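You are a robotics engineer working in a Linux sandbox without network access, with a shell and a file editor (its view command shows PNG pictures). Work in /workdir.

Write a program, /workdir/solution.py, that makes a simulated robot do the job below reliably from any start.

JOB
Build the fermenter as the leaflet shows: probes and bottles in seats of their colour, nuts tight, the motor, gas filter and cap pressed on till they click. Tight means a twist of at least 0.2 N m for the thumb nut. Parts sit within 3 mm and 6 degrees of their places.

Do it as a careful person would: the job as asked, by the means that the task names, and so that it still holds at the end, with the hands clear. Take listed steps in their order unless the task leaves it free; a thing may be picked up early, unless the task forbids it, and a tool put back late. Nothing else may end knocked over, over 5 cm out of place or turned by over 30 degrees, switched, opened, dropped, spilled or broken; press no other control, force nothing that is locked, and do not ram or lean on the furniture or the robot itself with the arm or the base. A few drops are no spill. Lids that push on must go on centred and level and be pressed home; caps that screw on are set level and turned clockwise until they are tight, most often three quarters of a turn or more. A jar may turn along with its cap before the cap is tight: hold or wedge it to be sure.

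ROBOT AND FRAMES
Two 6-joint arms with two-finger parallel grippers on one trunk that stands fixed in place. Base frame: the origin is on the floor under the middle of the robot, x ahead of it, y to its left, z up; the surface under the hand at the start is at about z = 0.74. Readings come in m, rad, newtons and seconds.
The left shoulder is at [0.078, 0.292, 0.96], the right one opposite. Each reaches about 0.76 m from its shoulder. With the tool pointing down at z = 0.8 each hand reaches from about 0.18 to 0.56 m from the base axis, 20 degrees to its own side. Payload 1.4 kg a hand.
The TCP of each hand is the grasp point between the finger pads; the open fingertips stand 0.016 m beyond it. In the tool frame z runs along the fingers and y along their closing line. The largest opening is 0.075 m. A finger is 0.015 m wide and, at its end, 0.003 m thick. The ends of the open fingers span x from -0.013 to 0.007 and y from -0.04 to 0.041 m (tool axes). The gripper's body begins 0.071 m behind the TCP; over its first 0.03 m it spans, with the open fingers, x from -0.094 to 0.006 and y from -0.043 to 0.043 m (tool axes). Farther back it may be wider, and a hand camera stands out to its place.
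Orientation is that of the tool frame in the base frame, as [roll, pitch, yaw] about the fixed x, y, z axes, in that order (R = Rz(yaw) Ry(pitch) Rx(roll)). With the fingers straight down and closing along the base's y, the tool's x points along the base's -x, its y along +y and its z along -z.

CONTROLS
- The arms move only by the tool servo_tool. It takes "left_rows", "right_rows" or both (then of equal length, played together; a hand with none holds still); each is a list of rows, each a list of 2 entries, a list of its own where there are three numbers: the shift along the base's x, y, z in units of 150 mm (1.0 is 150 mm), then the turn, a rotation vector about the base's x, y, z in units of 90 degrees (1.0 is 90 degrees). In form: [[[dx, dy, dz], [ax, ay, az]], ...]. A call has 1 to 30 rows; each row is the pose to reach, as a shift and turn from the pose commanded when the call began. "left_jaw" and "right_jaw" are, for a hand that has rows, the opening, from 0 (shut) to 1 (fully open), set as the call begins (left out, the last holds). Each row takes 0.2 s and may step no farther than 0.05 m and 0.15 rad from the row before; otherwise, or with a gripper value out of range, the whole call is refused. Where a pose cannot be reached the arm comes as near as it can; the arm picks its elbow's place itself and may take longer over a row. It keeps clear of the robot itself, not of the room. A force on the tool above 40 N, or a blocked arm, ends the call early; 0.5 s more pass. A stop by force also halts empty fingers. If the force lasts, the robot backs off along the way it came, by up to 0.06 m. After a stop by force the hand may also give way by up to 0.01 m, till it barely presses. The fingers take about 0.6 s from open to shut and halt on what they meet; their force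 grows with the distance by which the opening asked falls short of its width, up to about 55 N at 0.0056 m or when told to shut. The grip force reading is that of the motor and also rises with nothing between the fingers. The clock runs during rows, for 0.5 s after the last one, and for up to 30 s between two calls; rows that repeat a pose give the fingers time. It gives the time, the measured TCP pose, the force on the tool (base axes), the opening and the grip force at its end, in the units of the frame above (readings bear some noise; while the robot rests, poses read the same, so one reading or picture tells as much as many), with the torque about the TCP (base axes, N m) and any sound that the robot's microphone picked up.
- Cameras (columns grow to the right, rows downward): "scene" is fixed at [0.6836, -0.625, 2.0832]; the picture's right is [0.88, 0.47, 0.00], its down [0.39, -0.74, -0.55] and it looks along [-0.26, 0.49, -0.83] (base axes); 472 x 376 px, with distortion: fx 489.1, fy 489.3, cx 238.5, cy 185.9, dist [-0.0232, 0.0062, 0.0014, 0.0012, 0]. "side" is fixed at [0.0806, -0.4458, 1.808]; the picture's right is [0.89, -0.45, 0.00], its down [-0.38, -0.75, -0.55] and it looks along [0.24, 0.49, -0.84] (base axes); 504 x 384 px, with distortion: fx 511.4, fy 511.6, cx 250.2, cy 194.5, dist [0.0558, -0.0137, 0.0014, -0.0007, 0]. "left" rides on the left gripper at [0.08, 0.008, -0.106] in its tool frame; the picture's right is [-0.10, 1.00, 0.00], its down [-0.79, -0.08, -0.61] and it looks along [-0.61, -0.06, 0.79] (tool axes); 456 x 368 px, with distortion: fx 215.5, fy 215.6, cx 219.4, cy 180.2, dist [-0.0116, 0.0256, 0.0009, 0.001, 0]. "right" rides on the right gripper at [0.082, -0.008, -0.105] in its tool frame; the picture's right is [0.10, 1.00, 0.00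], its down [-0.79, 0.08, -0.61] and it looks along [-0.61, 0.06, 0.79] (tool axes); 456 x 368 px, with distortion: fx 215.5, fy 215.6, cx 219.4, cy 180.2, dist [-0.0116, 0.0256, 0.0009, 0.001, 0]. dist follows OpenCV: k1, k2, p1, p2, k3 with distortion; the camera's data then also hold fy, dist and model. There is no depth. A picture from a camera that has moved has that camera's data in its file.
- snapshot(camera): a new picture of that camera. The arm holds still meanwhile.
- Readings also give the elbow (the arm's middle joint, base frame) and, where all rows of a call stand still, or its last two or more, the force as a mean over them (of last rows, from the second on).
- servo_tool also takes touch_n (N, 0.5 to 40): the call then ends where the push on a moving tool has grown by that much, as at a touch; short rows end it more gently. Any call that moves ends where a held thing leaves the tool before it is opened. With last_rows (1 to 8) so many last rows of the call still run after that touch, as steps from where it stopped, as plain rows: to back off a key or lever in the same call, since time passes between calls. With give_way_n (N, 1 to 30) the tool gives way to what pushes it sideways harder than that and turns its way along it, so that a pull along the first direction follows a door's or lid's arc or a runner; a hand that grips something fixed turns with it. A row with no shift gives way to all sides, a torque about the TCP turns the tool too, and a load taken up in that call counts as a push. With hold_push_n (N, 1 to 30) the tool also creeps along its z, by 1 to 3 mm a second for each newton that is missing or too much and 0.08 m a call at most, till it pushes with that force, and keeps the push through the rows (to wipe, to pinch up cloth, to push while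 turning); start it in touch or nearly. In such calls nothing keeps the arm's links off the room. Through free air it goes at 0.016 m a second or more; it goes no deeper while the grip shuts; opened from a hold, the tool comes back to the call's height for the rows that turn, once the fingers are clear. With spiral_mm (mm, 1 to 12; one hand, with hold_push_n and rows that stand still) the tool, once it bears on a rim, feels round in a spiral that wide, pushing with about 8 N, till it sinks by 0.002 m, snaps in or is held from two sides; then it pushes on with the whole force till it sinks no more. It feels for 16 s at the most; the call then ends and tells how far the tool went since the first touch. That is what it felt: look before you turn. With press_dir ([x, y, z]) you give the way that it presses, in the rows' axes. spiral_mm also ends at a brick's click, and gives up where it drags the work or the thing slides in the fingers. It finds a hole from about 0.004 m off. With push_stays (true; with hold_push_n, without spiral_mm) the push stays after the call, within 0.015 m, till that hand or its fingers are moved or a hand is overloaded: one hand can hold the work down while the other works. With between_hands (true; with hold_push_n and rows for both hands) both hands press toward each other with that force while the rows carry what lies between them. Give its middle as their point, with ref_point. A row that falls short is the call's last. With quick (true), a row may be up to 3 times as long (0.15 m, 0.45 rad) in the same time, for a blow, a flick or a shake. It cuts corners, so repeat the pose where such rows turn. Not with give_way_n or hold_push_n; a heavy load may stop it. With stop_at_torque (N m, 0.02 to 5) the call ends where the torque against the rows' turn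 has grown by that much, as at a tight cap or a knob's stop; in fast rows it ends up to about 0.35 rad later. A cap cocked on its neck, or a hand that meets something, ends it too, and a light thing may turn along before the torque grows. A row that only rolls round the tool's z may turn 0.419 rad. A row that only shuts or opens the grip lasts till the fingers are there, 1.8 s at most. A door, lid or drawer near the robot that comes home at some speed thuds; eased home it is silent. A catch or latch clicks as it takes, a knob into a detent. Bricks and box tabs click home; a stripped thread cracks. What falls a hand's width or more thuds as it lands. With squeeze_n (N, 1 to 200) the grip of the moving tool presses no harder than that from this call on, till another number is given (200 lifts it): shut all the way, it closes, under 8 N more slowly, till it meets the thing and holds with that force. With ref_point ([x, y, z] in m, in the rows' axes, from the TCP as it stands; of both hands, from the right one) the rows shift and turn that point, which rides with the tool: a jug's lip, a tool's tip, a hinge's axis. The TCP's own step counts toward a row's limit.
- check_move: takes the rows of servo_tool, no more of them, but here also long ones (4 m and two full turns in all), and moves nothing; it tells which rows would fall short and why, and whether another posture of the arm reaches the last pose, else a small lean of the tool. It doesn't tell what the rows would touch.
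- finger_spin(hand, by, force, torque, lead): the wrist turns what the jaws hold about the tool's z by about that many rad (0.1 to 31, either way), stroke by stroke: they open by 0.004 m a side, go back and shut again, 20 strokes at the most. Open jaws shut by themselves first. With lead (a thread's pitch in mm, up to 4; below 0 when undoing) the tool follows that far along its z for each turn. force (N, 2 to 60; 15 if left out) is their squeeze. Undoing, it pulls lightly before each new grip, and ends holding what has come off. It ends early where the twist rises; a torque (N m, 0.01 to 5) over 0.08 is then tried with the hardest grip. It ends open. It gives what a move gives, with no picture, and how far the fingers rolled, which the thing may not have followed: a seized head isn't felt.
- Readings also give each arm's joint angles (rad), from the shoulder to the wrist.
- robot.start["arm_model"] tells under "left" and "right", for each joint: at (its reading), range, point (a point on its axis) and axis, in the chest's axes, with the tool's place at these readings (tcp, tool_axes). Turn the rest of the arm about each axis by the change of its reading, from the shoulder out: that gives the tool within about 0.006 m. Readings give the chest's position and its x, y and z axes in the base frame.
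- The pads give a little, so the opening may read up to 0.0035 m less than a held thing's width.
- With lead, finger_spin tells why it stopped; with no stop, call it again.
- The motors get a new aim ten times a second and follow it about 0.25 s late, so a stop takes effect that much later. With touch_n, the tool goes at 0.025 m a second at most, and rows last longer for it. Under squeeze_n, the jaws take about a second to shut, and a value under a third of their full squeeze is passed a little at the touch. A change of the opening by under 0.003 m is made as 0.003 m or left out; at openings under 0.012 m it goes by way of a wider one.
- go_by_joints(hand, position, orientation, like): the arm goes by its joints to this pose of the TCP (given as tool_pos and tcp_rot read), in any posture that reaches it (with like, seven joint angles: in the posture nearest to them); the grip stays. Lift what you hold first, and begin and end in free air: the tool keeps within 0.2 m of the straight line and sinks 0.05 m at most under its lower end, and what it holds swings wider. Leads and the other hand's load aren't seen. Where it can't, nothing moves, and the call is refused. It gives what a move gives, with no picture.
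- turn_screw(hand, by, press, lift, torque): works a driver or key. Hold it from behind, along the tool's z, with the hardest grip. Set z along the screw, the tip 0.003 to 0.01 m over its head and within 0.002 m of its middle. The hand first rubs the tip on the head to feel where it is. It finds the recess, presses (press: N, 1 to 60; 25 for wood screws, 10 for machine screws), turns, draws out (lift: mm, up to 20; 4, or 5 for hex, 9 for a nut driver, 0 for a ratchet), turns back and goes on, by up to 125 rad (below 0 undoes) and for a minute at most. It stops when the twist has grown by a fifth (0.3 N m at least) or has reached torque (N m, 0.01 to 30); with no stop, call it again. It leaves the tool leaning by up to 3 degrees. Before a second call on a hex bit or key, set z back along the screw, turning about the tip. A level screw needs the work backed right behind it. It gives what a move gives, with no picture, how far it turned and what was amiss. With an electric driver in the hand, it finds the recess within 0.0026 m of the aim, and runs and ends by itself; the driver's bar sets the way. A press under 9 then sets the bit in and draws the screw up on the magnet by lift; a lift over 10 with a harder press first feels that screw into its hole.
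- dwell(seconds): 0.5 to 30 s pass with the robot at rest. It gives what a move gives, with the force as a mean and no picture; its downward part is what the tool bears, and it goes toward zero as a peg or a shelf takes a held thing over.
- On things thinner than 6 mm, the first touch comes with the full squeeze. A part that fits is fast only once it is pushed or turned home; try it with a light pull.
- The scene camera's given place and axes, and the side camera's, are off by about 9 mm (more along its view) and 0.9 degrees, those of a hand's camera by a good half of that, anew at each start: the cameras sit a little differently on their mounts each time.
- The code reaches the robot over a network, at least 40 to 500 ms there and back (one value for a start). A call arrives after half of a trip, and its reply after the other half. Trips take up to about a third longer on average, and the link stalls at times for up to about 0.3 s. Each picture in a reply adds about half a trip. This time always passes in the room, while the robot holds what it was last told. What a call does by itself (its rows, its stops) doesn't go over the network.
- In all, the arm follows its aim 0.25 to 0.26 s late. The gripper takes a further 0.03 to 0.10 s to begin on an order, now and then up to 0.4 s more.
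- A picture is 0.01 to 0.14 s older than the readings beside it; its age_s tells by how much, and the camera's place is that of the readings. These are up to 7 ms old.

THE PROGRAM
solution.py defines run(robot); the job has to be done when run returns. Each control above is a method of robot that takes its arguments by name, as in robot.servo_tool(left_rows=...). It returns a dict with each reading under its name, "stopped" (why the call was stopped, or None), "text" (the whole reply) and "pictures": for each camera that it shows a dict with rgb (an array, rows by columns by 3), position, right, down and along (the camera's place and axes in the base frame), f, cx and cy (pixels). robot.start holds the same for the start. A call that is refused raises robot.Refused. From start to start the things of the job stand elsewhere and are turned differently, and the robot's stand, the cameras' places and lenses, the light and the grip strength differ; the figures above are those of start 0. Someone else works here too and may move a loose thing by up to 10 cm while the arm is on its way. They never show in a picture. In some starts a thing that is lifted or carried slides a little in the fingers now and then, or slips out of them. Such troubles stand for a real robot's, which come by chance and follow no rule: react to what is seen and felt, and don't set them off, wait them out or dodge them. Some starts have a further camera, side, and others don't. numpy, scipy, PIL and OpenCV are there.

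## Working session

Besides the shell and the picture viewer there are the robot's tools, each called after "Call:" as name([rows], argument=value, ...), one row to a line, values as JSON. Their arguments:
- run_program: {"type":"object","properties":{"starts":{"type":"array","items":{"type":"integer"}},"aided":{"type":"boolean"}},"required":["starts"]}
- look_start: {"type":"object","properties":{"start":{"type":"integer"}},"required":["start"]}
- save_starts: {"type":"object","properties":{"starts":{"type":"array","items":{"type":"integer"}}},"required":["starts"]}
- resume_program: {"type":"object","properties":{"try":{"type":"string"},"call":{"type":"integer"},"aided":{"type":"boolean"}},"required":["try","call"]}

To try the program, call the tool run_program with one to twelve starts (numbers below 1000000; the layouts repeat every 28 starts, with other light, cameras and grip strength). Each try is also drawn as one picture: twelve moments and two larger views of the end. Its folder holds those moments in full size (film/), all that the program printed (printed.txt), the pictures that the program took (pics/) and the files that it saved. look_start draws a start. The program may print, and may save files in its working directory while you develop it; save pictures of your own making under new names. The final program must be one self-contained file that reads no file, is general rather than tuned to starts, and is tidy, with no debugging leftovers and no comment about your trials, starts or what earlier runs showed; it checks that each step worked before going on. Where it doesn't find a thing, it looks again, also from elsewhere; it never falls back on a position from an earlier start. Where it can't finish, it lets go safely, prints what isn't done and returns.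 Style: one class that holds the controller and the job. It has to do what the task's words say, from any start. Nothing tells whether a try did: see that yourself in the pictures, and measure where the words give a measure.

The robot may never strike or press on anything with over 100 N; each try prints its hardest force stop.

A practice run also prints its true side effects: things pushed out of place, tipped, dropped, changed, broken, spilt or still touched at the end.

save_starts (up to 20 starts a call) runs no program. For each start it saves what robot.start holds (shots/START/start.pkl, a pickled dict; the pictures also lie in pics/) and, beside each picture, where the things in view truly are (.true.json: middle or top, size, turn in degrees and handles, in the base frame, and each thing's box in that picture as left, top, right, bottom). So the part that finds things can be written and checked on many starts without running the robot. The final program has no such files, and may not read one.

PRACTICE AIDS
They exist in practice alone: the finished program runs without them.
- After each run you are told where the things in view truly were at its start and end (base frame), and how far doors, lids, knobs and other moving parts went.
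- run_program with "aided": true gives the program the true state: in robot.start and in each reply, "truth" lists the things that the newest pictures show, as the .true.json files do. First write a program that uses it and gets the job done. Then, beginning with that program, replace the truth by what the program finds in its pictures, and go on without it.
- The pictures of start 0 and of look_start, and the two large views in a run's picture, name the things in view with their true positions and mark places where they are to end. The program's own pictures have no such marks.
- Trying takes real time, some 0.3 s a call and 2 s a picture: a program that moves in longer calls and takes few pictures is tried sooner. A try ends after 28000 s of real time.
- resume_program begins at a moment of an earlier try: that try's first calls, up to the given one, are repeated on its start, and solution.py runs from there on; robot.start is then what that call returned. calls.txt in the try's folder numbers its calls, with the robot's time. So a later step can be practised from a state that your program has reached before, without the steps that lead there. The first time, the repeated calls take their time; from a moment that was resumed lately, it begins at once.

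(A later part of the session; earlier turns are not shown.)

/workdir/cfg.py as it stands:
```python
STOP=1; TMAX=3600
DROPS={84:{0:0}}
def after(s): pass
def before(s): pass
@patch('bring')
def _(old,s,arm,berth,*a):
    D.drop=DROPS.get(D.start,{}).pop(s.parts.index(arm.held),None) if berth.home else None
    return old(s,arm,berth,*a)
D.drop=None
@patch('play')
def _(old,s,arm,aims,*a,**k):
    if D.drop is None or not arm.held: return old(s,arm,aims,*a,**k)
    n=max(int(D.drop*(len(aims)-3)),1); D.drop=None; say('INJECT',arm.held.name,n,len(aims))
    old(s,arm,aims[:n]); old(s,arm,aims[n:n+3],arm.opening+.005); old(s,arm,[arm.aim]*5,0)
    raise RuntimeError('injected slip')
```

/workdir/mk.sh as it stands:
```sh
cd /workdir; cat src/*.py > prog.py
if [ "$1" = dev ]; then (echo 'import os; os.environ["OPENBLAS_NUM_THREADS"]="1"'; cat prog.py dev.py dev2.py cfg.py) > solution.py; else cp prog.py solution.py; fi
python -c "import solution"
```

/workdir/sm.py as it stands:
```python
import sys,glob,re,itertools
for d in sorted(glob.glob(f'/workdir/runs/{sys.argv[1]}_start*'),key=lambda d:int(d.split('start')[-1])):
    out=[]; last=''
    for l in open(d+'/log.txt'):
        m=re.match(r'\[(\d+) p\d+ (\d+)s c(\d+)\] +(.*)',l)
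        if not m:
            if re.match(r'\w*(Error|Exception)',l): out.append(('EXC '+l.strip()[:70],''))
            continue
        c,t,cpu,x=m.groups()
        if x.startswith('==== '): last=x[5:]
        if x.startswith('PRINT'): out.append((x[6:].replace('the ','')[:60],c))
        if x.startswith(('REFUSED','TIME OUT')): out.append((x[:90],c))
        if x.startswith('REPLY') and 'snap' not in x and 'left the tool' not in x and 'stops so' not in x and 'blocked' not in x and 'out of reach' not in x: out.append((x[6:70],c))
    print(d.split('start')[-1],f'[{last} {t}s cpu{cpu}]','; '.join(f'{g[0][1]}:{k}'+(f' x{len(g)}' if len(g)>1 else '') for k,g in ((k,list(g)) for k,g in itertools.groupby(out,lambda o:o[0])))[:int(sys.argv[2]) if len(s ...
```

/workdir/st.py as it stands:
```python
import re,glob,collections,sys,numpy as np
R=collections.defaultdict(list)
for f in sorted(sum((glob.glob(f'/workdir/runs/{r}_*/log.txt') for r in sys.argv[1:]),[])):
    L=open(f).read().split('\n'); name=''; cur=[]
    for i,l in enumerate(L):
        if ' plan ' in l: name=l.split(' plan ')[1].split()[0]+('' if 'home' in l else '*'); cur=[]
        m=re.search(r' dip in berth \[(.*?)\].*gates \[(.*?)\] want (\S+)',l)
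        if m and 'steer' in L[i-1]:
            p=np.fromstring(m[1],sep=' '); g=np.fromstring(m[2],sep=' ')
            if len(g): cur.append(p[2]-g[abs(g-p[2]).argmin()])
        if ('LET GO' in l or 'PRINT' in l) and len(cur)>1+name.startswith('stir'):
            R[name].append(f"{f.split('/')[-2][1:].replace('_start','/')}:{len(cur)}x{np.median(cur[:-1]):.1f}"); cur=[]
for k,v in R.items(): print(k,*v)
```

Call:
run_program(starts=[84], aided=true)

```text
start 84: the program ran to its end; ended at 250 s after 94 calls; force stops 0; side effects: none; picture: runs/025_start84/film.png
truly, at the start (base frame, m): culture vessel middle [0.447, 0.425, 0.792], turned -85.0 degrees; baffle cage middle [0.528, 0.635, 0.784], turned 178.0 degrees; sealing ring middle [0.282, 0.447, 0.748], turned -102.0 degrees; fermenter head middle [0.351, 0.723, 0.755], turned 177.0 degrees; stirrer middle [0.256, -0.122, 0.812], turned 76.0 degrees; blue acidity probe middle [0.481, -0.138, 0.83], turned -90.0 degrees; yellow temperature probe middle [0.481, -0.048, 0.83], turned -90.0 degrees; black sampling tube middle [0.481, -0.228, 0.823], turned -90.0 degrees; green gas tube middle [0.481, -0.093, 0.827], turned -90.0 degrees; red condenser middle [0.481, -0.183, 0.886], turned -90.0 degrees; acid bottle middle [0.394, -0.255, 0.778], turned -55.0 degrees; alkali bottle middle [0.347, -0.189, 0.778], turned -173.0 degrees; inoculum vial middle [0.3, -0.053, 0.772], turned -94.0 degrees; thumb nut middle [0.389, -0.009, 0.749], turned -164.0 degrees; thumb nut middle [0.273, -0.011, 0.749], turned 180.0 degrees; thumb nut middle [0.219, -0.237, 0.749], turned -95.0 degrees
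truly, at the end (base frame, m): culture vessel middle [0.381, 0.199, 0.807], turned -156.0 degrees; baffle cage middle [0.528, 0.635, 0.784], turned 178.0 degrees; sealing ring middle [0.282, 0.447, 0.748], turned -102.0 degrees; fermenter head middle [0.351, 0.723, 0.755], turned 177.0 degrees; stirrer middle [0.256, -0.122, 0.812], turned 76.0 degrees; blue acidity probe middle [0.481, -0.138, 0.83], turned -90.0 degrees; yellow temperature probe middle [0.481, -0.048, 0.83], turned -90.0 degrees; black sampling tube middle [0.481, -0.228, 0.823], turned -90.0 degrees; green gas tube middle [0.481, -0.093, 0.827], turned -90.0 degrees; red condenser middle [0.481, -0.183, 0.886], turned -90.0 degrees; acid bottle middle [0.394, -0.255, 0.778], turned -55.0 degrees; alkali bottle middle [0.347, -0.189, 0.778], turned -173.0 degrees; inoculum vial middle [0.3, -0.053, 0.772], turned -94.0 degrees; thumb nut middle [0.389, -0.009, 0.749], turned -164.0 degrees; thumb nut middle [0.273, -0.011, 0.749], turned 180.0 degrees; thumb nut middle [0.219, -0.237, 0.749], turned -95.0 degrees
```

```bash
cd /workdir; python sm.py 025 600; grep -c . runs/025_start84/log.txt; grep -E "FOUND|EXC" runs/025_start84/log.txt | cut -c1-150
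```

```text
84 [STEP 1 cage 250s cpu89] 33:vessel: it is not where it was; 55:vessel: injected slip
136
[45 p19 132s c59] FOUND vessel axis [  0.   0. 100.] TRUE [134.3 226.7  52. ] z [  0. 105.] tilt 0 yaw -85.0 est [133.8 227.8  52.5]
[67 p26 193s c87] FOUND vessel axis [  0.   0. 100.] TRUE [131.3 227.7  52. ] z [  0. 105.] tilt 0 yaw -80.0 est [131.6 228.2  52.5]
```

```bash
cd /workdir && sed -i '1,2d' cfg.py && sed -i '1i STOP=19; TMAX=3800\nDROPS={84:{4:.3,12:.2},89:{5:.2,13:.4},92:{7:.2,14:.3},94:{6:.3,17:.3},97:{1:.4,15:.3},98:{4:.2,11:.3},101:{9:.3,16:.3},104:{5:.4,18:.2},107:{10:.2,14:.6},108:{8:.4,12:.4},109:{6:.1,15:.5}}' cfg.py && ./mk.sh dev
```

```text
(no output)
```

Call:
run_program(starts=[84,89,92,94,97,98,101,104,107,108,109,110], aided=true)

```text
start 84: the program ran to its end; ended at 1970 s after 910 calls; force stops 8, the hardest at 48 N; side effects: none; picture: runs/026_start84/film.png
truly, at the start (base frame, m): culture vessel middle [0.447, 0.425, 0.792], turned -85.0 degrees; baffle cage middle [0.528, 0.635, 0.784], turned 178.0 degrees; sealing ring middle [0.282, 0.447, 0.748], turned -102.0 degrees; fermenter head middle [0.351, 0.723, 0.755], turned 177.0 degrees; stirrer middle [0.256, -0.122, 0.812], turned 76.0 degrees; blue acidity probe middle [0.481, -0.138, 0.83], turned -90.0 degrees; yellow temperature probe middle [0.481, -0.048, 0.83], turned -90.0 degrees; black sampling tube middle [0.481, -0.228, 0.823], turned -90.0 degrees; green gas tube middle [0.481, -0.093, 0.827], turned -90.0 degrees; red condenser middle [0.481, -0.183, 0.886], turned -90.0 degrees; acid bottle middle [0.394, -0.255, 0.778], turned -55.0 degrees; alkali bottle middle [0.347, -0.189, 0.778], turned -173.0 degrees; inoculum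 vial middle [0.3, -0.053, 0.772], turned -94.0 degrees; thumb nut middle [0.389, -0.009, 0.749], turned -164.0 degrees; thumb nut middle [0.273, -0.011, 0.749], turned 180.0 degrees; thumb nut middle [0.219, -0.237, 0.749], turned -95.0 degrees
truly, at the end (base frame, m): culture vessel middle [0.381, 0.2, 0.807], turned -130.0 degrees; baffle cage middle [0.381, 0.201, 0.804], turned 118.0 degrees; sealing ring middle [0.382, 0.199, 0.856], turned -102.0 degrees; fermenter head middle [0.394, 0.199, 0.879], turned -90.0 degrees; stirrer middle [0.38, 0.199, 0.854], turned 120.0 degrees; blue acidity probe middle [0.352, 0.221, 0.856], turned -61.0 degrees; yellow temperature probe middle [0.352, 0.178, 0.856], turned -1.0 degrees; black sampling tube middle [0.392, 0.165, 0.849], turned -31.0 degrees; green gas tube middle [0.392, 0.233, 0.853], turned 15.0 degrees; red condenser middle [0.416, 0.199, 0.912], turned -118.0 degrees; acid bottle middle [0.436, 0.31, 0.793], turned -40.0 degrees; alkali bottle middle [0.436, 0.089, 0.793], turned -143.0 degrees; inoculum vial middle [0.314, 0.087, 0.787], turned -50.0 degrees; thumb nut middle [0.486, -0.06, 0.753], turned -165.0 degrees; thumb nut middle [0.354, 0.273, 0.884], turned -2.0 degrees; thumb nut middle [0.354, 0.127, 0.885], turned -80.0 degrees

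start 89: the program ran to its end; ended at 1722 s after 839 calls; force stops 0; side effects: none; picture: runs/026_start89/film.png
truly, at the start (base frame, m): culture vessel middle [0.454, 0.294, 0.792], turned -85.0 degrees; baffle cage middle [0.612, 0.344, 0.784], turned 141.0 degrees; sealing ring middle [0.259, 0.324, 0.748], turned -95.0 degrees; fermenter head middle [0.278, 0.523, 0.755], turned -127.0 degrees; stirrer middle [0.512, -0.381, 0.812], turned -19.0 degrees; blue acidity probe middle [0.431, -0.288, 0.83], turned -90.0 degrees; yellow temperature probe middle [0.431, -0.198, 0.83], turned -90.0 degrees; black sampling tube middle [0.431, -0.378, 0.823], turned -90.0 degrees; green gas tube middle [0.431, -0.243, 0.827], turned -90.0 degrees; red condenser middle [0.431, -0.333, 0.886], turned -90.0 degrees; acid bottle middle [0.257, -0.13, 0.778], turned 4.0 degrees; alkali bottle middle [0.572, -0.317, 0.778], turned 139.0 degrees; inoculum vial middle [0.367, -0.386, 0.772], turned 7.0 degrees; thumb nut middle [0.508, -0.26, 0.749], turned -148.0 degrees; thumb nut middle [0.352, -0.186, 0.749], turned 4.0 degrees; thumb nut middle [0.33, -0.26, 0.749], turned 178.0 degrees
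truly, at the end (base frame, m): culture vessel middle [0.332, 0.05, 0.807], turned -159.0 degrees; baffle cage middle [0.333, 0.05, 0.804], turned 21.0 degrees; sealing ring middle [0.333, 0.051, 0.856], turned 174.0 degrees; fermenter head middle [0.344, 0.05, 0.879], turned -90.0 degrees; stirrer middle [0.33, 0.05, 0.854], turned 26.0 degrees; blue acidity probe middle [0.302, 0.071, 0.856], turned 74.0 degrees; yellow temperature probe middle [0.301, 0.029, 0.856], turned -105.0 degrees; black sampling tube middle [0.342, 0.015, 0.849], turned -45.0 degrees; green gas tube middle [0.342, 0.084, 0.853], turned -30.0 degrees; red condenser middle [0.366, 0.05, 0.912], turned 119.0 degrees; acid bottle middle [0.386, 0.159, 0.793], turned 18.0 degrees; alkali bottle middle [0.385, -0.06, 0.793], turned -177.0 degrees; inoculum vial middle [0.265, -0.063, 0.787], turned 68.0 degrees; thumb nut middle [0.304, -0.023, 0.883], turned -34.0 degrees; thumb nut middle [0.409, 0.05, 0.883], turned 4.0 degrees; thumb nut middle [0.304, 0.123, 0.883], turned -135.0 degrees

start 92: the program ran to its end; ended at 2077 s after 904 calls; force stops 0; side effects: none; picture: runs/026_start92/film.png
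truly, at the start (base frame, m): culture vessel middle [0.43, 0.337, 0.792], turned -66.0 degrees; baffle cage middle [0.467, 0.523, 0.784], turned 173.0 degrees; sealing ring middle [0.217, 0.345, 0.748], turned -95.0 degrees; fermenter head middle [0.261, 0.605, 0.755], turned -66.0 degrees; stirrer middle [0.273, -0.127, 0.812], turned 148.0 degrees; blue acidity probe middle [0.431, -0.238, 0.83], turned -90.0 degrees; yellow temperature probe middle [0.431, -0.148, 0.83], turned -90.0 degrees; black sampling tube middle [0.431, -0.328, 0.823], turned -90.0 degrees; green gas tube middle [0.431, -0.193, 0.827], turned -90.0 degrees; red condenser middle [0.431, -0.283, 0.886], turned -90.0 degrees; acid bottle middle [0.261, -0.298, 0.758], turned 109.0 degrees; alkali bottle middle [0.213, -0.384, 0.778], turned 62.0 degrees; inoculum vial middle [0.314, -0.197, 0.772], turned 27.0 degrees; thumb nut middle [0.186, 0.128, 0.749], turned -25.0 degrees; thumb nut middle [0.347, -0.13, 0.749], turned 47.0 degrees; thumb nut middle [0.336, -0.254, 0.749], turned -156.0 degrees
truly, at the end (base frame, m): culture vessel middle [0.33, 0.1, 0.807], turned -127.0 degrees; baffle cage middle [0.33, 0.1, 0.804], turned 113.0 degrees; sealing ring middle [0.33, 0.099, 0.856], turned -94.0 degrees; fermenter head middle [0.345, 0.1, 0.879], turned -90.0 degrees; stirrer middle [0.331, 0.1, 0.854], turned 178.0 degrees; blue acidity probe middle [0.302, 0.121, 0.856], turned -60.0 degrees; yellow temperature probe middle [0.302, 0.079, 0.856], turned -61.0 degrees; black sampling tube middle [0.342, 0.066, 0.849], turned -61.0 degrees; green gas tube middle [0.342, 0.134, 0.853], turned -46.0 degrees; red condenser middle [0.367, 0.1, 0.912], turned 0.0 degrees; acid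 bottle middle [0.385, 0.209, 0.793], turned 62.0 degrees; alkali bottle middle [0.385, -0.01, 0.793], turned 62.0 degrees; inoculum vial middle [0.264, -0.014, 0.787], turned 58.0 degrees; thumb nut middle [0.304, 0.027, 0.883], turned 1.0 degrees; thumb nut middle [0.409, 0.1, 0.883], turned 44.0 degrees; thumb nut middle [0.304, 0.173, 0.883], turned -126.0 degrees

start 94: the program ran to its end; ended at 1784 s after 921 calls; force stops 0; side effects: none; picture: runs/026_start94/film.png
truly, at the start (base frame, m): culture vessel middle [0.442, 0.272, 0.792], turned -83.0 degrees; baffle cage middle [0.596, 0.396, 0.784], turned 153.0 degrees; sealing ring middle [0.265, 0.298, 0.748], turned -93.0 degrees; fermenter head middle [0.356, 0.519, 0.755], turned -80.0 degrees; stirrer middle [0.358, -0.499, 0.812], turned -28.0 degrees; blue acidity probe middle [0.481, -0.288, 0.83], turned -90.0 degrees; yellow temperature probe middle [0.481, -0.198, 0.83], turned -90.0 degrees; black sampling tube middle [0.481, -0.378, 0.823], turned -90.0 degrees; green gas tube middle [0.481, -0.243, 0.827], turned -90.0 degrees; red condenser middle [0.481, -0.333, 0.886], turned -90.0 degrees; acid bottle middle [0.341, -0.214, 0.778], turned 100.0 degrees; alkali bottle middle [0.644, -0.437, 0.778], turned 168.0 degrees; inoculum vial middle [0.247, -0.415, 0.772], turned 105.0 degrees; thumb nut middle [0.265, -0.356, 0.749], turned -3.0 degrees; thumb nut middle [0.252, -0.059, 0.749], turned 156.0 degrees; thumb nut middle [0.34, -0.282, 0.749], turned -150.0 degrees
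truly, at the end (base frame, m): culture vessel middle [0.382, 0.051, 0.807], turned -159.0 degrees; baffle cage middle [0.385, 0.051, 0.804], turned 62.0 degrees; sealing ring middle [0.382, 0.052, 0.856], turned 176.0 degrees; fermenter head middle [0.395, 0.05, 0.879], turned -90.0 degrees; stirrer middle [0.38, 0.05, 0.854], turned 47.0 degrees; blue acidity probe middle [0.352, 0.072, 0.856], turned 15.0 degrees; yellow temperature probe middle [0.352, 0.029, 0.856], turned -121.0 degrees; black sampling tube middle [0.392, 0.015, 0.849], turned -45.0 degrees; green gas tube middle [0.393, 0.084, 0.853], turned -30.0 degrees; red condenser middle [0.417, 0.049, 0.912], turned -1.0 degrees; acid bottle middle [0.436, 0.16, 0.793], turned 115.0 degrees; alkali bottle middle [0.435, -0.06, 0.793], turned -131.0 degrees; inoculum vial middle [0.316, -0.063, 0.787], turned -60.0 degrees; thumb nut middle [0.459, 0.05, 0.883], turned 56.0 degrees; thumb nut middle [0.354, 0.123, 0.883], turned -148.0 degrees; thumb nut middle [0.354, -0.023, 0.883], turned -49.0 degrees

start 97: the program ran to its end; ended at 1414 s after 566 calls; force stops 0; side effects: none; picture: runs/026_start97/film.png
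truly, at the start (base frame, m): culture vessel middle [0.448, 0.367, 0.792], turned -174.0 degrees; baffle cage middle [0.624, 0.523, 0.784], turned -142.0 degrees; sealing ring middle [0.274, 0.34, 0.748], turned -107.0 degrees; fermenter head middle [0.308, 0.604, 0.755], turned 2.0 degrees; stirrer middle [0.642, -0.273, 0.812], turned -129.0 degrees; blue acidity probe middle [0.481, -0.238, 0.83], turned -90.0 degrees; yellow temperature probe middle [0.481, -0.148, 0.83], turned -90.0 degrees; black sampling tube middle [0.481, -0.328, 0.823], turned -90.0 degrees; green gas tube middle [0.481, -0.193, 0.827], turned -90.0 degrees; red condenser middle [0.481, -0.283, 0.886], turned -90.0 degrees; acid bottle middle [0.33, -0.352, 0.778], turned 10.0 degrees; alkali bottle middle [0.219, 0.002, 0.778], turned 69.0 degrees; inoculum vial middle [0.622, -0.191, 0.772], turned -132.0 degrees; thumb nut middle [0.26, -0.186, 0.749], turned 120.0 degrees; thumb nut middle [0.338, -0.225, 0.749], turned -43.0 degrees; thumb nut middle [0.398, -0.233, 0.749], turned -14.0 degrees
truly, at the end (base frame, m): culture vessel middle [0.382, 0.099, 0.807], turned 130.0 degrees; baffle cage middle [0.754, 0.312, 0.79], turned -112.0 degrees; sealing ring middle [0.274, 0.34, 0.748], turned -107.0 degrees; fermenter head middle [0.308, 0.604, 0.755], turned 2.0 degrees; stirrer middle [0.642, -0.273, 0.812], turned -129.0 degrees; blue acidity probe middle [0.481, -0.238, 0.83], turned -90.0 degrees; yellow temperature probe middle [0.481, -0.148, 0.83], turned -90.0 degrees; black sampling tube middle [0.481, -0.328, 0.823], turned -90.0 degrees; green gas tube middle [0.481, -0.193, 0.827], turned -90.0 degrees; red condenser middle [0.481, -0.283, 0.886], turned -90.0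 degrees; acid bottle middle [0.33, -0.352, 0.778], turned 10.0 degrees; alkali bottle middle [0.219, 0.002, 0.778], turned 69.0 degrees; inoculum vial middle [0.622, -0.191, 0.772], turned -132.0 degrees; thumb nut middle [0.26, -0.186, 0.749], turned 120.0 degrees; thumb nut middle [0.338, -0.225, 0.749], turned -43.0 degrees; thumb nut middle [0.398, -0.233, 0.749], turned -14.0 degrees

start 98: the program ran to its end; ended at 2286 s after 1172 calls; force stops 0; side effects: none; picture: runs/026_start98/film.png
truly, at the start (base frame, m): culture vessel middle [0.434, 0.316, 0.792], turned 170.0 degrees; baffle cage middle [0.595, 0.377, 0.784], turned 92.0 degrees; sealing ring middle [0.246, 0.335, 0.748], turned -87.0 degrees; fermenter head middle [0.284, 0.502, 0.755], turned -176.0 degrees; stirrer middle [0.507, 0.043, 0.812], turned 110.0 degrees; blue acidity probe middle [0.431, -0.238, 0.83], turned -90.0 degrees; yellow temperature probe middle [0.431, -0.148, 0.83], turned -90.0 degrees; black sampling tube middle [0.431, -0.328, 0.823], turned -90.0 degrees; green gas tube middle [0.431, -0.193, 0.827], turned -90.0 degrees; red condenser middle [0.431, -0.283, 0.886], turned -90.0 degrees; acid bottle middle [0.213, -0.285, 0.778], turned -174.0 degrees; alkali bottle middle [0.289, -0.404, 0.778], turned -35.0 degrees; inoculum vial middle [0.282, -0.168, 0.772], turned -86.0 degrees; thumb nut middle [0.232, -0.096, 0.749], turned 0.0 degrees; thumb nut middle [0.324, -0.103, 0.749], turned 69.0 degrees; thumb nut middle [0.203, -0.038, 0.749], turned 169.0 degrees
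truly, at the end (base frame, m): culture vessel middle [0.332, 0.099, 0.807], turned 94.0 degrees; baffle cage middle [0.329, 0.1, 0.804], turned 75.0 degrees; sealing ring middle [0.331, 0.099, 0.856], turned -72.0 degrees; fermenter head middle [0.344, 0.1, 0.879], turned -90.0 degrees; stirrer middle [0.33, 0.1, 0.854], turned 108.0 degrees; blue acidity probe middle [0.302, 0.121, 0.856], turned 124.0 degrees; yellow temperature probe middle [0.301, 0.079, 0.856], turned -61.0 degrees; black sampling tube middle [0.342, 0.066, 0.849], turned -62.0 degrees; green gas tube middle [0.343, 0.134, 0.853], turned -45.0 degrees; red condenser middle [0.367, 0.1, 0.912], turned -91.0 degrees; acid bottle middle [0.386, 0.21, 0.793], turned -115.0 degrees; alkali bottle middle [0.385, -0.01, 0.793], turned -34.0 degrees; inoculum vial middle [0.265, -0.013, 0.787], turned 154.0 degrees; thumb nut middle [0.304, 0.173, 0.883], turned 9.0 degrees; thumb nut middle [0.409, 0.1, 0.883], turned 104.0 degrees; thumb nut middle [0.304, 0.027, 0.883], turned 134.0 degrees

start 101: the program ran to its end; ended at 3169 s after 1190 calls; force stops 0; side effects: ferm acid on the floor; picture: runs/026_start101/film.png
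truly, at the start (base frame, m): culture vessel middle [0.557, 0.312, 0.792], turned 176.0 degrees; baffle cage middle [0.673, 0.505, 0.784], turned -37.0 degrees; sealing ring middle [0.391, 0.329, 0.748], turned -167.0 degrees; fermenter head middle [0.393, 0.535, 0.755], turned 157.0 degrees; stirrer middle [0.661, -0.255, 0.812], turned 122.0 degrees; blue acidity probe middle [0.531, -0.238, 0.83], turned -90.0 degrees; yellow temperature probe middle [0.531, -0.148, 0.83], turned -90.0 degrees; black sampling tube middle [0.531, -0.328, 0.823], turned -90.0 degrees; green gas tube middle [0.531, -0.193, 0.827], turned -90.0 degrees; red condenser middle [0.531, -0.283, 0.886], turned -90.0 degrees; acid bottle middle [0.286, 0.039, 0.778], turned -160.0 degrees; alkali bottle middle [0.265, -0.364, 0.778], turned -83.0 degrees; inoculum vial middle [0.367, -0.084, 0.772], turned 3.0 degrees; thumb nut middle [0.437, -0.282, 0.749], turned 125.0 degrees; thumb nut middle [0.288, -0.272, 0.749], turned 110.0 degrees; thumb nut middle [0.27, -0.11, 0.749], turned -159.0 degrees
truly, at the end (base frame, m): culture vessel middle [0.431, 0.099, 0.807], turned 100.0 degrees; baffle cage middle [0.434, 0.099, 0.804], turned -69.0 degrees; sealing ring middle [0.431, 0.1, 0.856], turned 147.0 degrees; fermenter head middle [0.445, 0.101, 0.879], turned -90.0 degrees; stirrer middle [0.661, -0.255, 0.812], turned 122.0 degrees; blue acidity probe middle [0.402, 0.122, 0.856], turned 0.0 degrees; yellow temperature probe middle [0.402, 0.08, 0.856], turned -60.0 degrees; black sampling tube middle [0.442, 0.067, 0.849], turned -105.0 degrees; green gas tube middle [0.442, 0.134, 0.853], turned 138.0 degrees; red condenser middle [0.467, 0.101, 0.912], turned -41.0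 degrees; acid bottle middle [0.252, -0.181, 0.018], turned -125.0 degrees; alkali bottle middle [0.485, -0.01, 0.793], turned -23.0 degrees; inoculum vial middle [0.365, -0.013, 0.787], turned -103.0 degrees; thumb nut middle [0.404, 0.173, 0.883], turned 166.0 degrees; thumb nut middle [0.509, 0.1, 0.883], turned 94.0 degrees; thumb nut middle [0.404, 0.027, 0.883], turned 90.0 degrees

start 104: the program ran to its end; ended at 2070 s after 964 calls; force stops 0; side effects: none; picture: runs/026_start104/film.png
truly, at the start (base frame, m): culture vessel middle [0.498, 0.353, 0.792], turned -61.0 degrees; baffle cage middle [0.458, 0.525, 0.784], turned -22.0 degrees; sealing ring middle [0.326, 0.342, 0.748], turned 4.0 degrees; fermenter head middle [0.266, 0.541, 0.755], turned -92.0 degrees; stirrer middle [0.572, -0.289, 0.812], turned -72.0 degrees; blue acidity probe middle [0.481, -0.238, 0.83], turned -90.0 degrees; yellow temperature probe middle [0.481, -0.148, 0.83], turned -90.0 degrees; black sampling tube middle [0.481, -0.328, 0.823], turned -90.0 degrees; green gas tube middle [0.481, -0.193, 0.827], turned -90.0 degrees; red condenser middle [0.481, -0.283, 0.886], turned -90.0 degrees; acid bottle middle [0.574, -0.358, 0.778], turned 112.0 degrees; alkali bottle middle [0.314, -0.279, 0.778], turned 12.0 degrees; inoculum vial middle [0.217, -0.048, 0.772], turned 85.0 degrees; thumb nut middle [0.227, -0.226, 0.749], turned -149.0 degrees; thumb nut middle [0.594, -0.12, 0.749], turned -93.0 degrees; thumb nut middle [0.362, -0.078, 0.749], turned -160.0 degrees
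truly, at the end (base frame, m): culture vessel middle [0.381, 0.099, 0.807], turned -137.0 degrees; baffle cage middle [0.381, 0.098, 0.804], turned -83.0 degrees; sealing ring middle [0.382, 0.1, 0.856], turned -42.0 degrees; fermenter head middle [0.394, 0.1, 0.879], turned -90.0 degrees; stirrer middle [0.38, 0.1, 0.854], turned -41.0 degrees; blue acidity probe middle [0.352, 0.122, 0.856], turned -121.0 degrees; yellow temperature probe middle [0.351, 0.08, 0.856], turned -105.0 degrees; black sampling tube middle [0.392, 0.066, 0.849], turned -60.0 degrees; green gas tube middle [0.392, 0.135, 0.853], turned -45.0 degrees; red condenser middle [0.416, 0.1, 0.912], turned -30.0 degrees; acid bottle middle [0.436, 0.21, 0.793], turned 172.0 degrees; alkali bottle middle [0.436, -0.011, 0.793], turned -18.0 degrees; inoculum vial middle [0.315, -0.014, 0.787], turned -41.0 degrees; thumb nut middle [0.354, 0.027, 0.883], turned 71.0 degrees; thumb nut middle [0.354, 0.173, 0.883], turned 124.0 degrees; thumb nut middle [0.459, 0.1, 0.883], turned 32.0 degrees

start 107: the program ran to its end; ended at 3128 s after 1084 calls; force stops 0; side effects: ferm dip on the floor; picture: runs/026_start107/film.png
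truly, at the start (base frame, m): culture vessel middle [0.436, 0.296, 0.792], turned -70.0 degrees; baffle cage middle [0.55, 0.476, 0.784], turned -173.0 degrees; sealing ring middle [0.251, 0.303, 0.748], turned -90.0 degrees; fermenter head middle [0.353, 0.509, 0.755], turned 116.0 degrees; stirrer middle [0.428, -0.428, 0.812], turned 150.0 degrees; blue acidity probe middle [0.481, -0.288, 0.83], turned -90.0 degrees; yellow temperature probe middle [0.481, -0.198, 0.83], turned -90.0 degrees; black sampling tube middle [0.481, -0.378, 0.823], turned -90.0 degrees; green gas tube middle [0.481, -0.243, 0.827], turned -90.0 degrees; red condenser middle [0.481, -0.333, 0.886], turned -90.0 degrees; acid bottle middle [0.645, -0.373, 0.778], turned -93.0 degrees; alkali bottle middle [0.293, -0.159, 0.778], turned 38.0 degrees; inoculum vial middle [0.396, -0.243, 0.772], turned 9.0 degrees; thumb nut middle [0.248, -0.402, 0.749], turned 7.0 degrees; thumb nut middle [0.288, -0.235, 0.749], turned 101.0 degrees; thumb nut middle [0.612, -0.169, 0.749], turned -23.0 degrees
truly, at the end (base frame, m): culture vessel middle [0.379, 0.05, 0.808], turned -158.0 degrees; baffle cage middle [0.382, 0.05, 0.804], turned 122.0 degrees; sealing ring middle [0.379, 0.05, 0.856], turned -105.0 degrees; fermenter head middle [0.395, 0.05, 0.879], turned -90.0 degrees; stirrer middle [0.429, -0.428, 0.812], turned 150.0 degrees; blue acidity probe middle [0.353, 0.071, 0.856], turned 29.0 degrees; yellow temperature probe middle [0.353, 0.028, 0.856], turned -104.0 degrees; black sampling tube middle [0.521, -0.915, 0.007], turned 75.0 degrees; green gas tube middle [0.392, 0.084, 0.853], turned -59.0 degrees; red condenser middle [0.418, 0.05, 0.912], turned -42.0 degrees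; acid bottle middle [0.436, 0.159, 0.793], turned 25.0 degrees; alkali bottle middle [0.435, -0.06, 0.793], turned -22.0 degrees; inoculum vial middle [0.316, -0.063, 0.787], turned 174.0 degrees; thumb nut middle [0.354, -0.023, 0.884], turned -179.0 degrees; thumb nut middle [0.354, 0.123, 0.884], turned -94.0 degrees; thumb nut middle [0.459, 0.05, 0.883], turned -160.0 degrees

start 108: the program ran to its end; ended at 1570 s after 745 calls; force stops 1, the hardest at 48 N; side effects: none; picture: runs/026_start108/film.png
truly, at the start (base frame, m): culture vessel middle [0.508, 0.273, 0.792], turned -107.0 degrees; baffle cage middle [0.645, 0.468, 0.784], turned -102.0 degrees; sealing ring middle [0.345, 0.277, 0.748], turned -82.0 degrees; fermenter head middle [0.357, 0.456, 0.755], turned 178.0 degrees; stirrer middle [0.272, -0.142, 0.812], turned 66.0 degrees; blue acidity probe middle [0.531, -0.288, 0.83], turned -90.0 degrees; yellow temperature probe middle [0.531, -0.198, 0.83], turned -90.0 degrees; black sampling tube middle [0.531, -0.378, 0.823], turned -90.0 degrees; green gas tube middle [0.531, -0.243, 0.827], turned -90.0 degrees; red condenser middle [0.531, -0.333, 0.886], turned -90.0 degrees; acid bottle middle [0.274, -0.275, 0.778], turned 54.0 degrees; alkali bottle middle [0.683, -0.333, 0.778], turned 109.0 degrees; inoculum vial middle [0.587, -0.054, 0.772], turned 107.0 degrees; thumb nut middle [0.648, -0.262, 0.749], turned 141.0 degrees; thumb nut middle [0.395, -0.358, 0.749], turned 40.0 degrees; thumb nut middle [0.427, -0.294, 0.749], turned -144.0 degrees
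truly, at the end (base frame, m): culture vessel middle [0.432, 0.051, 0.807], turned -171.0 degrees; baffle cage middle [0.431, 0.052, 0.804], turned 179.0 degrees; sealing ring middle [0.431, 0.051, 0.856], turned -98.0 degrees; fermenter head middle [0.445, 0.05, 0.879], turned -90.0 degrees; stirrer middle [0.431, 0.051, 0.854], turned 81.0 degrees; blue acidity probe middle [0.402, 0.072, 0.856], turned -90.0 degrees; yellow temperature probe middle [0.402, 0.03, 0.856], turned -76.0 degrees; black sampling tube middle [0.443, 0.017, 0.849], turned -45.0 degrees; green gas tube middle [0.443, 0.084, 0.853], turned -31.0 degrees; red condenser middle [0.467, 0.05, 0.912], turned -61.0 degrees; acid bottle middle [0.486, 0.161, 0.793], turned 82.0 degrees; alkali bottle middle [0.486, -0.059, 0.793], turned 109.0 degrees; inoculum vial middle [0.365, -0.063, 0.787], turned 122.0 degrees; thumb nut middle [0.416, -0.008, 0.883], turned 166.0 degrees; thumb nut middle [0.509, 0.05, 0.884], turned -27.0 degrees; thumb nut middle [0.404, 0.123, 0.884], turned 19.0 degrees

start 109: the program ran to its end; ended at 2460 s after 1046 calls; force stops 0; side effects: none; picture: runs/026_start109/film.png
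truly, at the start (base frame, m): culture vessel middle [0.482, 0.287, 0.792], turned -21.0 degrees; baffle cage middle [0.534, 0.495, 0.784], turned 90.0 degrees; sealing ring middle [0.268, 0.277, 0.748], turned -89.0 degrees; fermenter head middle [0.293, 0.442, 0.755], turned -176.0 degrees; stirrer middle [0.405, -0.22, 0.812], turned -100.0 degrees; blue acidity probe middle [0.481, -0.288, 0.83], turned -90.0 degrees; yellow temperature probe middle [0.481, -0.198, 0.83], turned -90.0 degrees; black sampling tube middle [0.481, -0.378, 0.823], turned -90.0 degrees; green gas tube middle [0.481, -0.243, 0.827], turned -90.0 degrees; red condenser middle [0.481, -0.333, 0.886], turned -90.0 degrees; acid bottle middle [0.582, -0.31, 0.778], turned -30.0 degrees; alkali bottle middle [0.574, -0.417, 0.778], turned -11.0 degrees; inoculum vial middle [0.304, -0.314, 0.772], turned 94.0 degrees; thumb nut middle [0.252, 0.018, 0.749], turned 0.0 degrees; thumb nut middle [0.381, -0.279, 0.749], turned -4.0 degrees; thumb nut middle [0.327, -0.254, 0.749], turned 120.0 degrees
truly, at the end (base frame, m): culture vessel middle [0.381, 0.049, 0.807], turned -83.0 degrees; baffle cage middle [0.382, 0.048, 0.804], turned 44.0 degrees; sealing ring middle [0.38, 0.049, 0.856], turned -104.0 degrees; fermenter head middle [0.395, 0.049, 0.879], turned -90.0 degrees; stirrer middle [0.382, 0.049, 0.854], turned -69.0 degrees; blue acidity probe middle [0.353, 0.071, 0.856], turned -90.0 degrees; yellow temperature probe middle [0.353, 0.028, 0.856], turned -60.0 degrees; black sampling tube middle [0.393, 0.015, 0.849], turned -46.0 degrees; green gas tube middle [0.393, 0.084, 0.853], turned -41.0 degrees; red condenser middle [0.417, 0.05, 0.912], turned -45.0 degrees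; acid bottle middle [0.435, 0.16, 0.793], turned 59.0 degrees; alkali bottle middle [0.435, -0.06, 0.793], turned 4.0 degrees; inoculum vial middle [0.316, -0.063, 0.787], turned 34.0 degrees; thumb nut middle [0.262, 0.143, 0.749], turned -6.0 degrees; thumb nut middle [-0.076, -0.213, 0.055], turned 74.0 degrees; thumb nut middle [0.459, 0.05, 0.884], turned -57.0 degrees

start 110: the program ran to its end; ended at 1519 s after 808 calls; force stops 0; side effects: none; picture: runs/026_start110/film.png
truly, at the start (base frame, m): culture vessel middle [0.489, 0.37, 0.792], turned -84.0 degrees; baffle cage middle [0.6, 0.562, 0.784], turned -56.0 degrees; sealing ring middle [0.263, 0.397, 0.748], turned -99.0 degrees; fermenter head middle [0.338, 0.593, 0.755], turned -6.0 degrees; stirrer middle [0.561, -0.134, 0.812], turned -78.0 degrees; blue acidity probe middle [0.481, -0.188, 0.83], turned -90.0 degrees; yellow temperature probe middle [0.481, -0.098, 0.83], turned -90.0 degrees; black sampling tube middle [0.481, -0.278, 0.823], turned -90.0 degrees; green gas tube middle [0.481, -0.143, 0.827], turned -90.0 degrees; red condenser middle [0.481, -0.233, 0.886], turned -90.0 degrees; acid bottle middle [0.307, -0.071, 0.778], turned 73.0 degrees; alkali bottle middle [0.323, -0.185, 0.778], turned -128.0 degrees; inoculum vial middle [0.419, -0.421, 0.772], turned -13.0 degrees; thumb nut middle [0.373, -0.042, 0.749], turned -87.0 degrees; thumb nut middle [0.221, -0.229, 0.749], turned -3.0 degrees; thumb nut middle [0.391, -0.103, 0.749], turned 94.0 degrees
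truly, at the end (base frame, m): culture vessel middle [0.382, 0.149, 0.807], turned -159.0 degrees; baffle cage middle [0.38, 0.148, 0.804], turned -102.0 degrees; sealing ring middle [0.382, 0.148, 0.856], turned 155.0 degrees; fermenter head middle [0.394, 0.149, 0.879], turned -90.0 degrees; stirrer middle [0.38, 0.149, 0.854], turned -33.0 degrees; blue acidity probe middle [0.352, 0.17, 0.856], turned -75.0 degrees; yellow temperature probe middle [0.352, 0.128, 0.856], turned -75.0 degrees; black sampling tube middle [0.392, 0.116, 0.849], turned -15.0 degrees; green gas tube middle [0.391, 0.183, 0.853], turned -121.0 degrees; red condenser middle [0.417, 0.15, 0.912], turned -57.0 degrees; acid bottle middle [0.435, 0.26, 0.793], turned 103.0 degrees; alkali bottle middle [0.436, 0.041, 0.793], turned -112.0 degrees; inoculum vial middle [0.315, 0.037, 0.787], turned -178.0 degrees; thumb nut middle [0.354, 0.077, 0.883], turned -126.0 degrees; thumb nut middle [0.354, 0.223, 0.883], turned 50.0 degrees; thumb nut middle [0.459, 0.15, 0.883], turned 111.0 degrees
```

```bash
cd /workdir; python sm.py 026 1500 | sed -E "s/\[\('heard', 'thud[a-z, ]*'\)\]/thud/g; s/[0-9]+:thud; //g; s/stopped in row [0-9]+ \((left|right) hand\): held thing lef[^;]*(; com?[a-z]*)?/SLIP/g; s/injected slip/INJ/g"; python st.py 026
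```

```text
84 [ALL DONE 1970s cpu358] 115:head: it is not where it was; 152:head: fingers met something; 194:nut: INJ; 208:nut: no arm can bring it to its place; 221:nut: no hand can get at it; 242:nut: no arm can bring it to its place x5; 321:GAVE UP nut; 429:[('stopped', 'stopped in row 20 (left hand): the force on the to; 429:nut: stopped in row 20 (left hand): force on tool passed its; 434:[('stopped', 'stopped in row 8 (left hand): the force on the too; 434:nut: stopped in row 8 (left hand): force on tool passed its ; 439:[('stopped', 'stopped in row 8 (left hand): the force on the too; 439:nut: stopped in row 8 (left hand): force on tool passed its ; 444:[('stopped', 'stopped in row 8 (left hand): the force on the too; 444:nut: stopped in row 8 (left hand): force on tool passed its ; 449:[('stopped', 'stopped in row 8 (left hand): the force on the too; 449:nut: stopped in row 8 (left hand): force on tool passed its ; 454:[('stopped', 'stopped in row 8 (left hand): the force on the too; 454:nut: stopped in row 8 (left hand): force on tool passed its ; 459:[('stopped', 'stopped in row 5 (left hand): the force on the too; 459:nut: stopped in row 5 (left hand): force on tool passed its ; 464:[('stopped', 'stopped in row 8 (left hand): the force on the too; 464:nut: stopped in row 8 (left hand): force on tool passed its ; 464:GAVE UP nut; 656:motor: INJ; 910:Not done: nut, nut
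89 [ALL DONE 1722s cpu220] 211:nut: INJ; 622:condenser: INJ; 704:cap: it is not where it was; 839:The fermenter is built.
92 [ALL DONE 2077s cpu198] 447:stirrer: INJ; 692:cap: INJ; 904:The fermenter is built.
94 [ALL DONE 1784s cpu185] 294:nut: INJ; 800:alkali bottle: INJ; 814:alkali bottle: no arm can bring it to its place; 921:The fermenter is built.
97 [STEP 1 cage 1414s cpu459] 216:vessel: it does not sit in its place x2; 427:cage: INJ; 495:cage: it is nowhere to be seen x2; 566:GAVE UP cage
98 [ALL DONE 2286s cpu292] 188:nut: INJ; 383:nut: it would not go in x2; 470:nut: it is not where it was x4; 596:nut: it would not go in; 905:blue probe: INJ; 1172:The fermenter is built.
101 [ALL DONE 3168s cpu472] 283:nut: SLIP; 480:stirrer: fingers met something x8; 533:GAVE UP stirrer; 583:green tube: INJ; 752:condenser: it can't be put there as it is held x2; 869:cap: it can't be put there as it is held; 908:filter: no arm can bring it to its place; 954:filter: it does not show in fingers as it should; 1000:acid bottle: SLIP; 1020:acid bottle: SLIP; 1047:thud x2; 1048:acid bottle: INJ; 1121:acid bottle: it is nowhere to be seen; 1124:GAVE UP acid bottle; 1190:Not done: stirrer, acid bottle
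104 [ALL DONE 2070s cpu209] 217:nut: INJ; 870:vial: INJ; 909:vial: SLIP; c; 964:The fermenter is built.
107 [ALL DONE 3128s cpu772] 510:stirrer: what looked like it is something else; 584:stirrer: it is nowhere to be seen; 587:GAVE UP stirrer; 669:thud x2; 670:black tube: INJ; 740:black tube: it is nowhere to be seen x2; 816:GAVE UP black tube; 909:cap: INJ; 1084:Not done: stirrer, black tube
108 [ALL DONE 1570s cpu208] 278:nut: fingers met something; 284:nut: it is not where it was; 309:[('stopped', 'stopped in row 13 (right hand): the force on the t; 309:nut: stopped in row 13 (right hand): force on tool passed it; 310:nut: no arm can bring it to its place; 311:nut: there is no place for nut; 312:nut: no arm can bring it to its place; 313:nut: there is no place for nut; 314:nut: no arm can bring it to its place; 314:GAVE UP nut; 362:yellow probe: INJ; 532:motor: INJ; 745:Not done: nut
109 [ALL DONE 2460s cpu552] 224:nut: SLIP; 225:thud x2; 298:nut: it is nowhere to be seen x2; 375:GAVE UP nut; 390:nut: INJ; 462:nut: it is nowhere to be seen x2; 538:GAVE UP nut; 622:green tube: it can't be put there as it is held; 860:filter: INJ; 903:filter: it does not show in fingers as it should; 1046:Not done: nut, nut
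110 [ALL DONE 1520s cpu110] 1:[('head pan, tilt', [0.068, 1.08])] x667; 808:The fermenter is built.
blue 26/101:3x-1.5
condenser 26/101:5x-1.7
filter 26/101:3x-0.1
nut 26/104:2x-0.9 26/107:2x-1.8 26/98:12x0.5 26/98:12x1.2 26/98:12x2.4
green 26/104:2x-55.5 26/107:2x-56.2 26/108:3x-60.0 26/109:2x-30.8 26/84:3x-59.4 26/89:2x-56.0 26/92:2x-55.0 26/94:2x-57.1 26/98:2x-56.6
black 26/104:2x-2.4 26/84:2x-2.4
vial 26/104:2x-1.9
head 26/108:2x-2.0 26/109:2x-0.7
acid 26/108:2x-2.2
ring 26/92:4x-2.2 26/94:3x-2.1
cap 26/94:2x-1.0
alkali 26/94:4x-2.0
```

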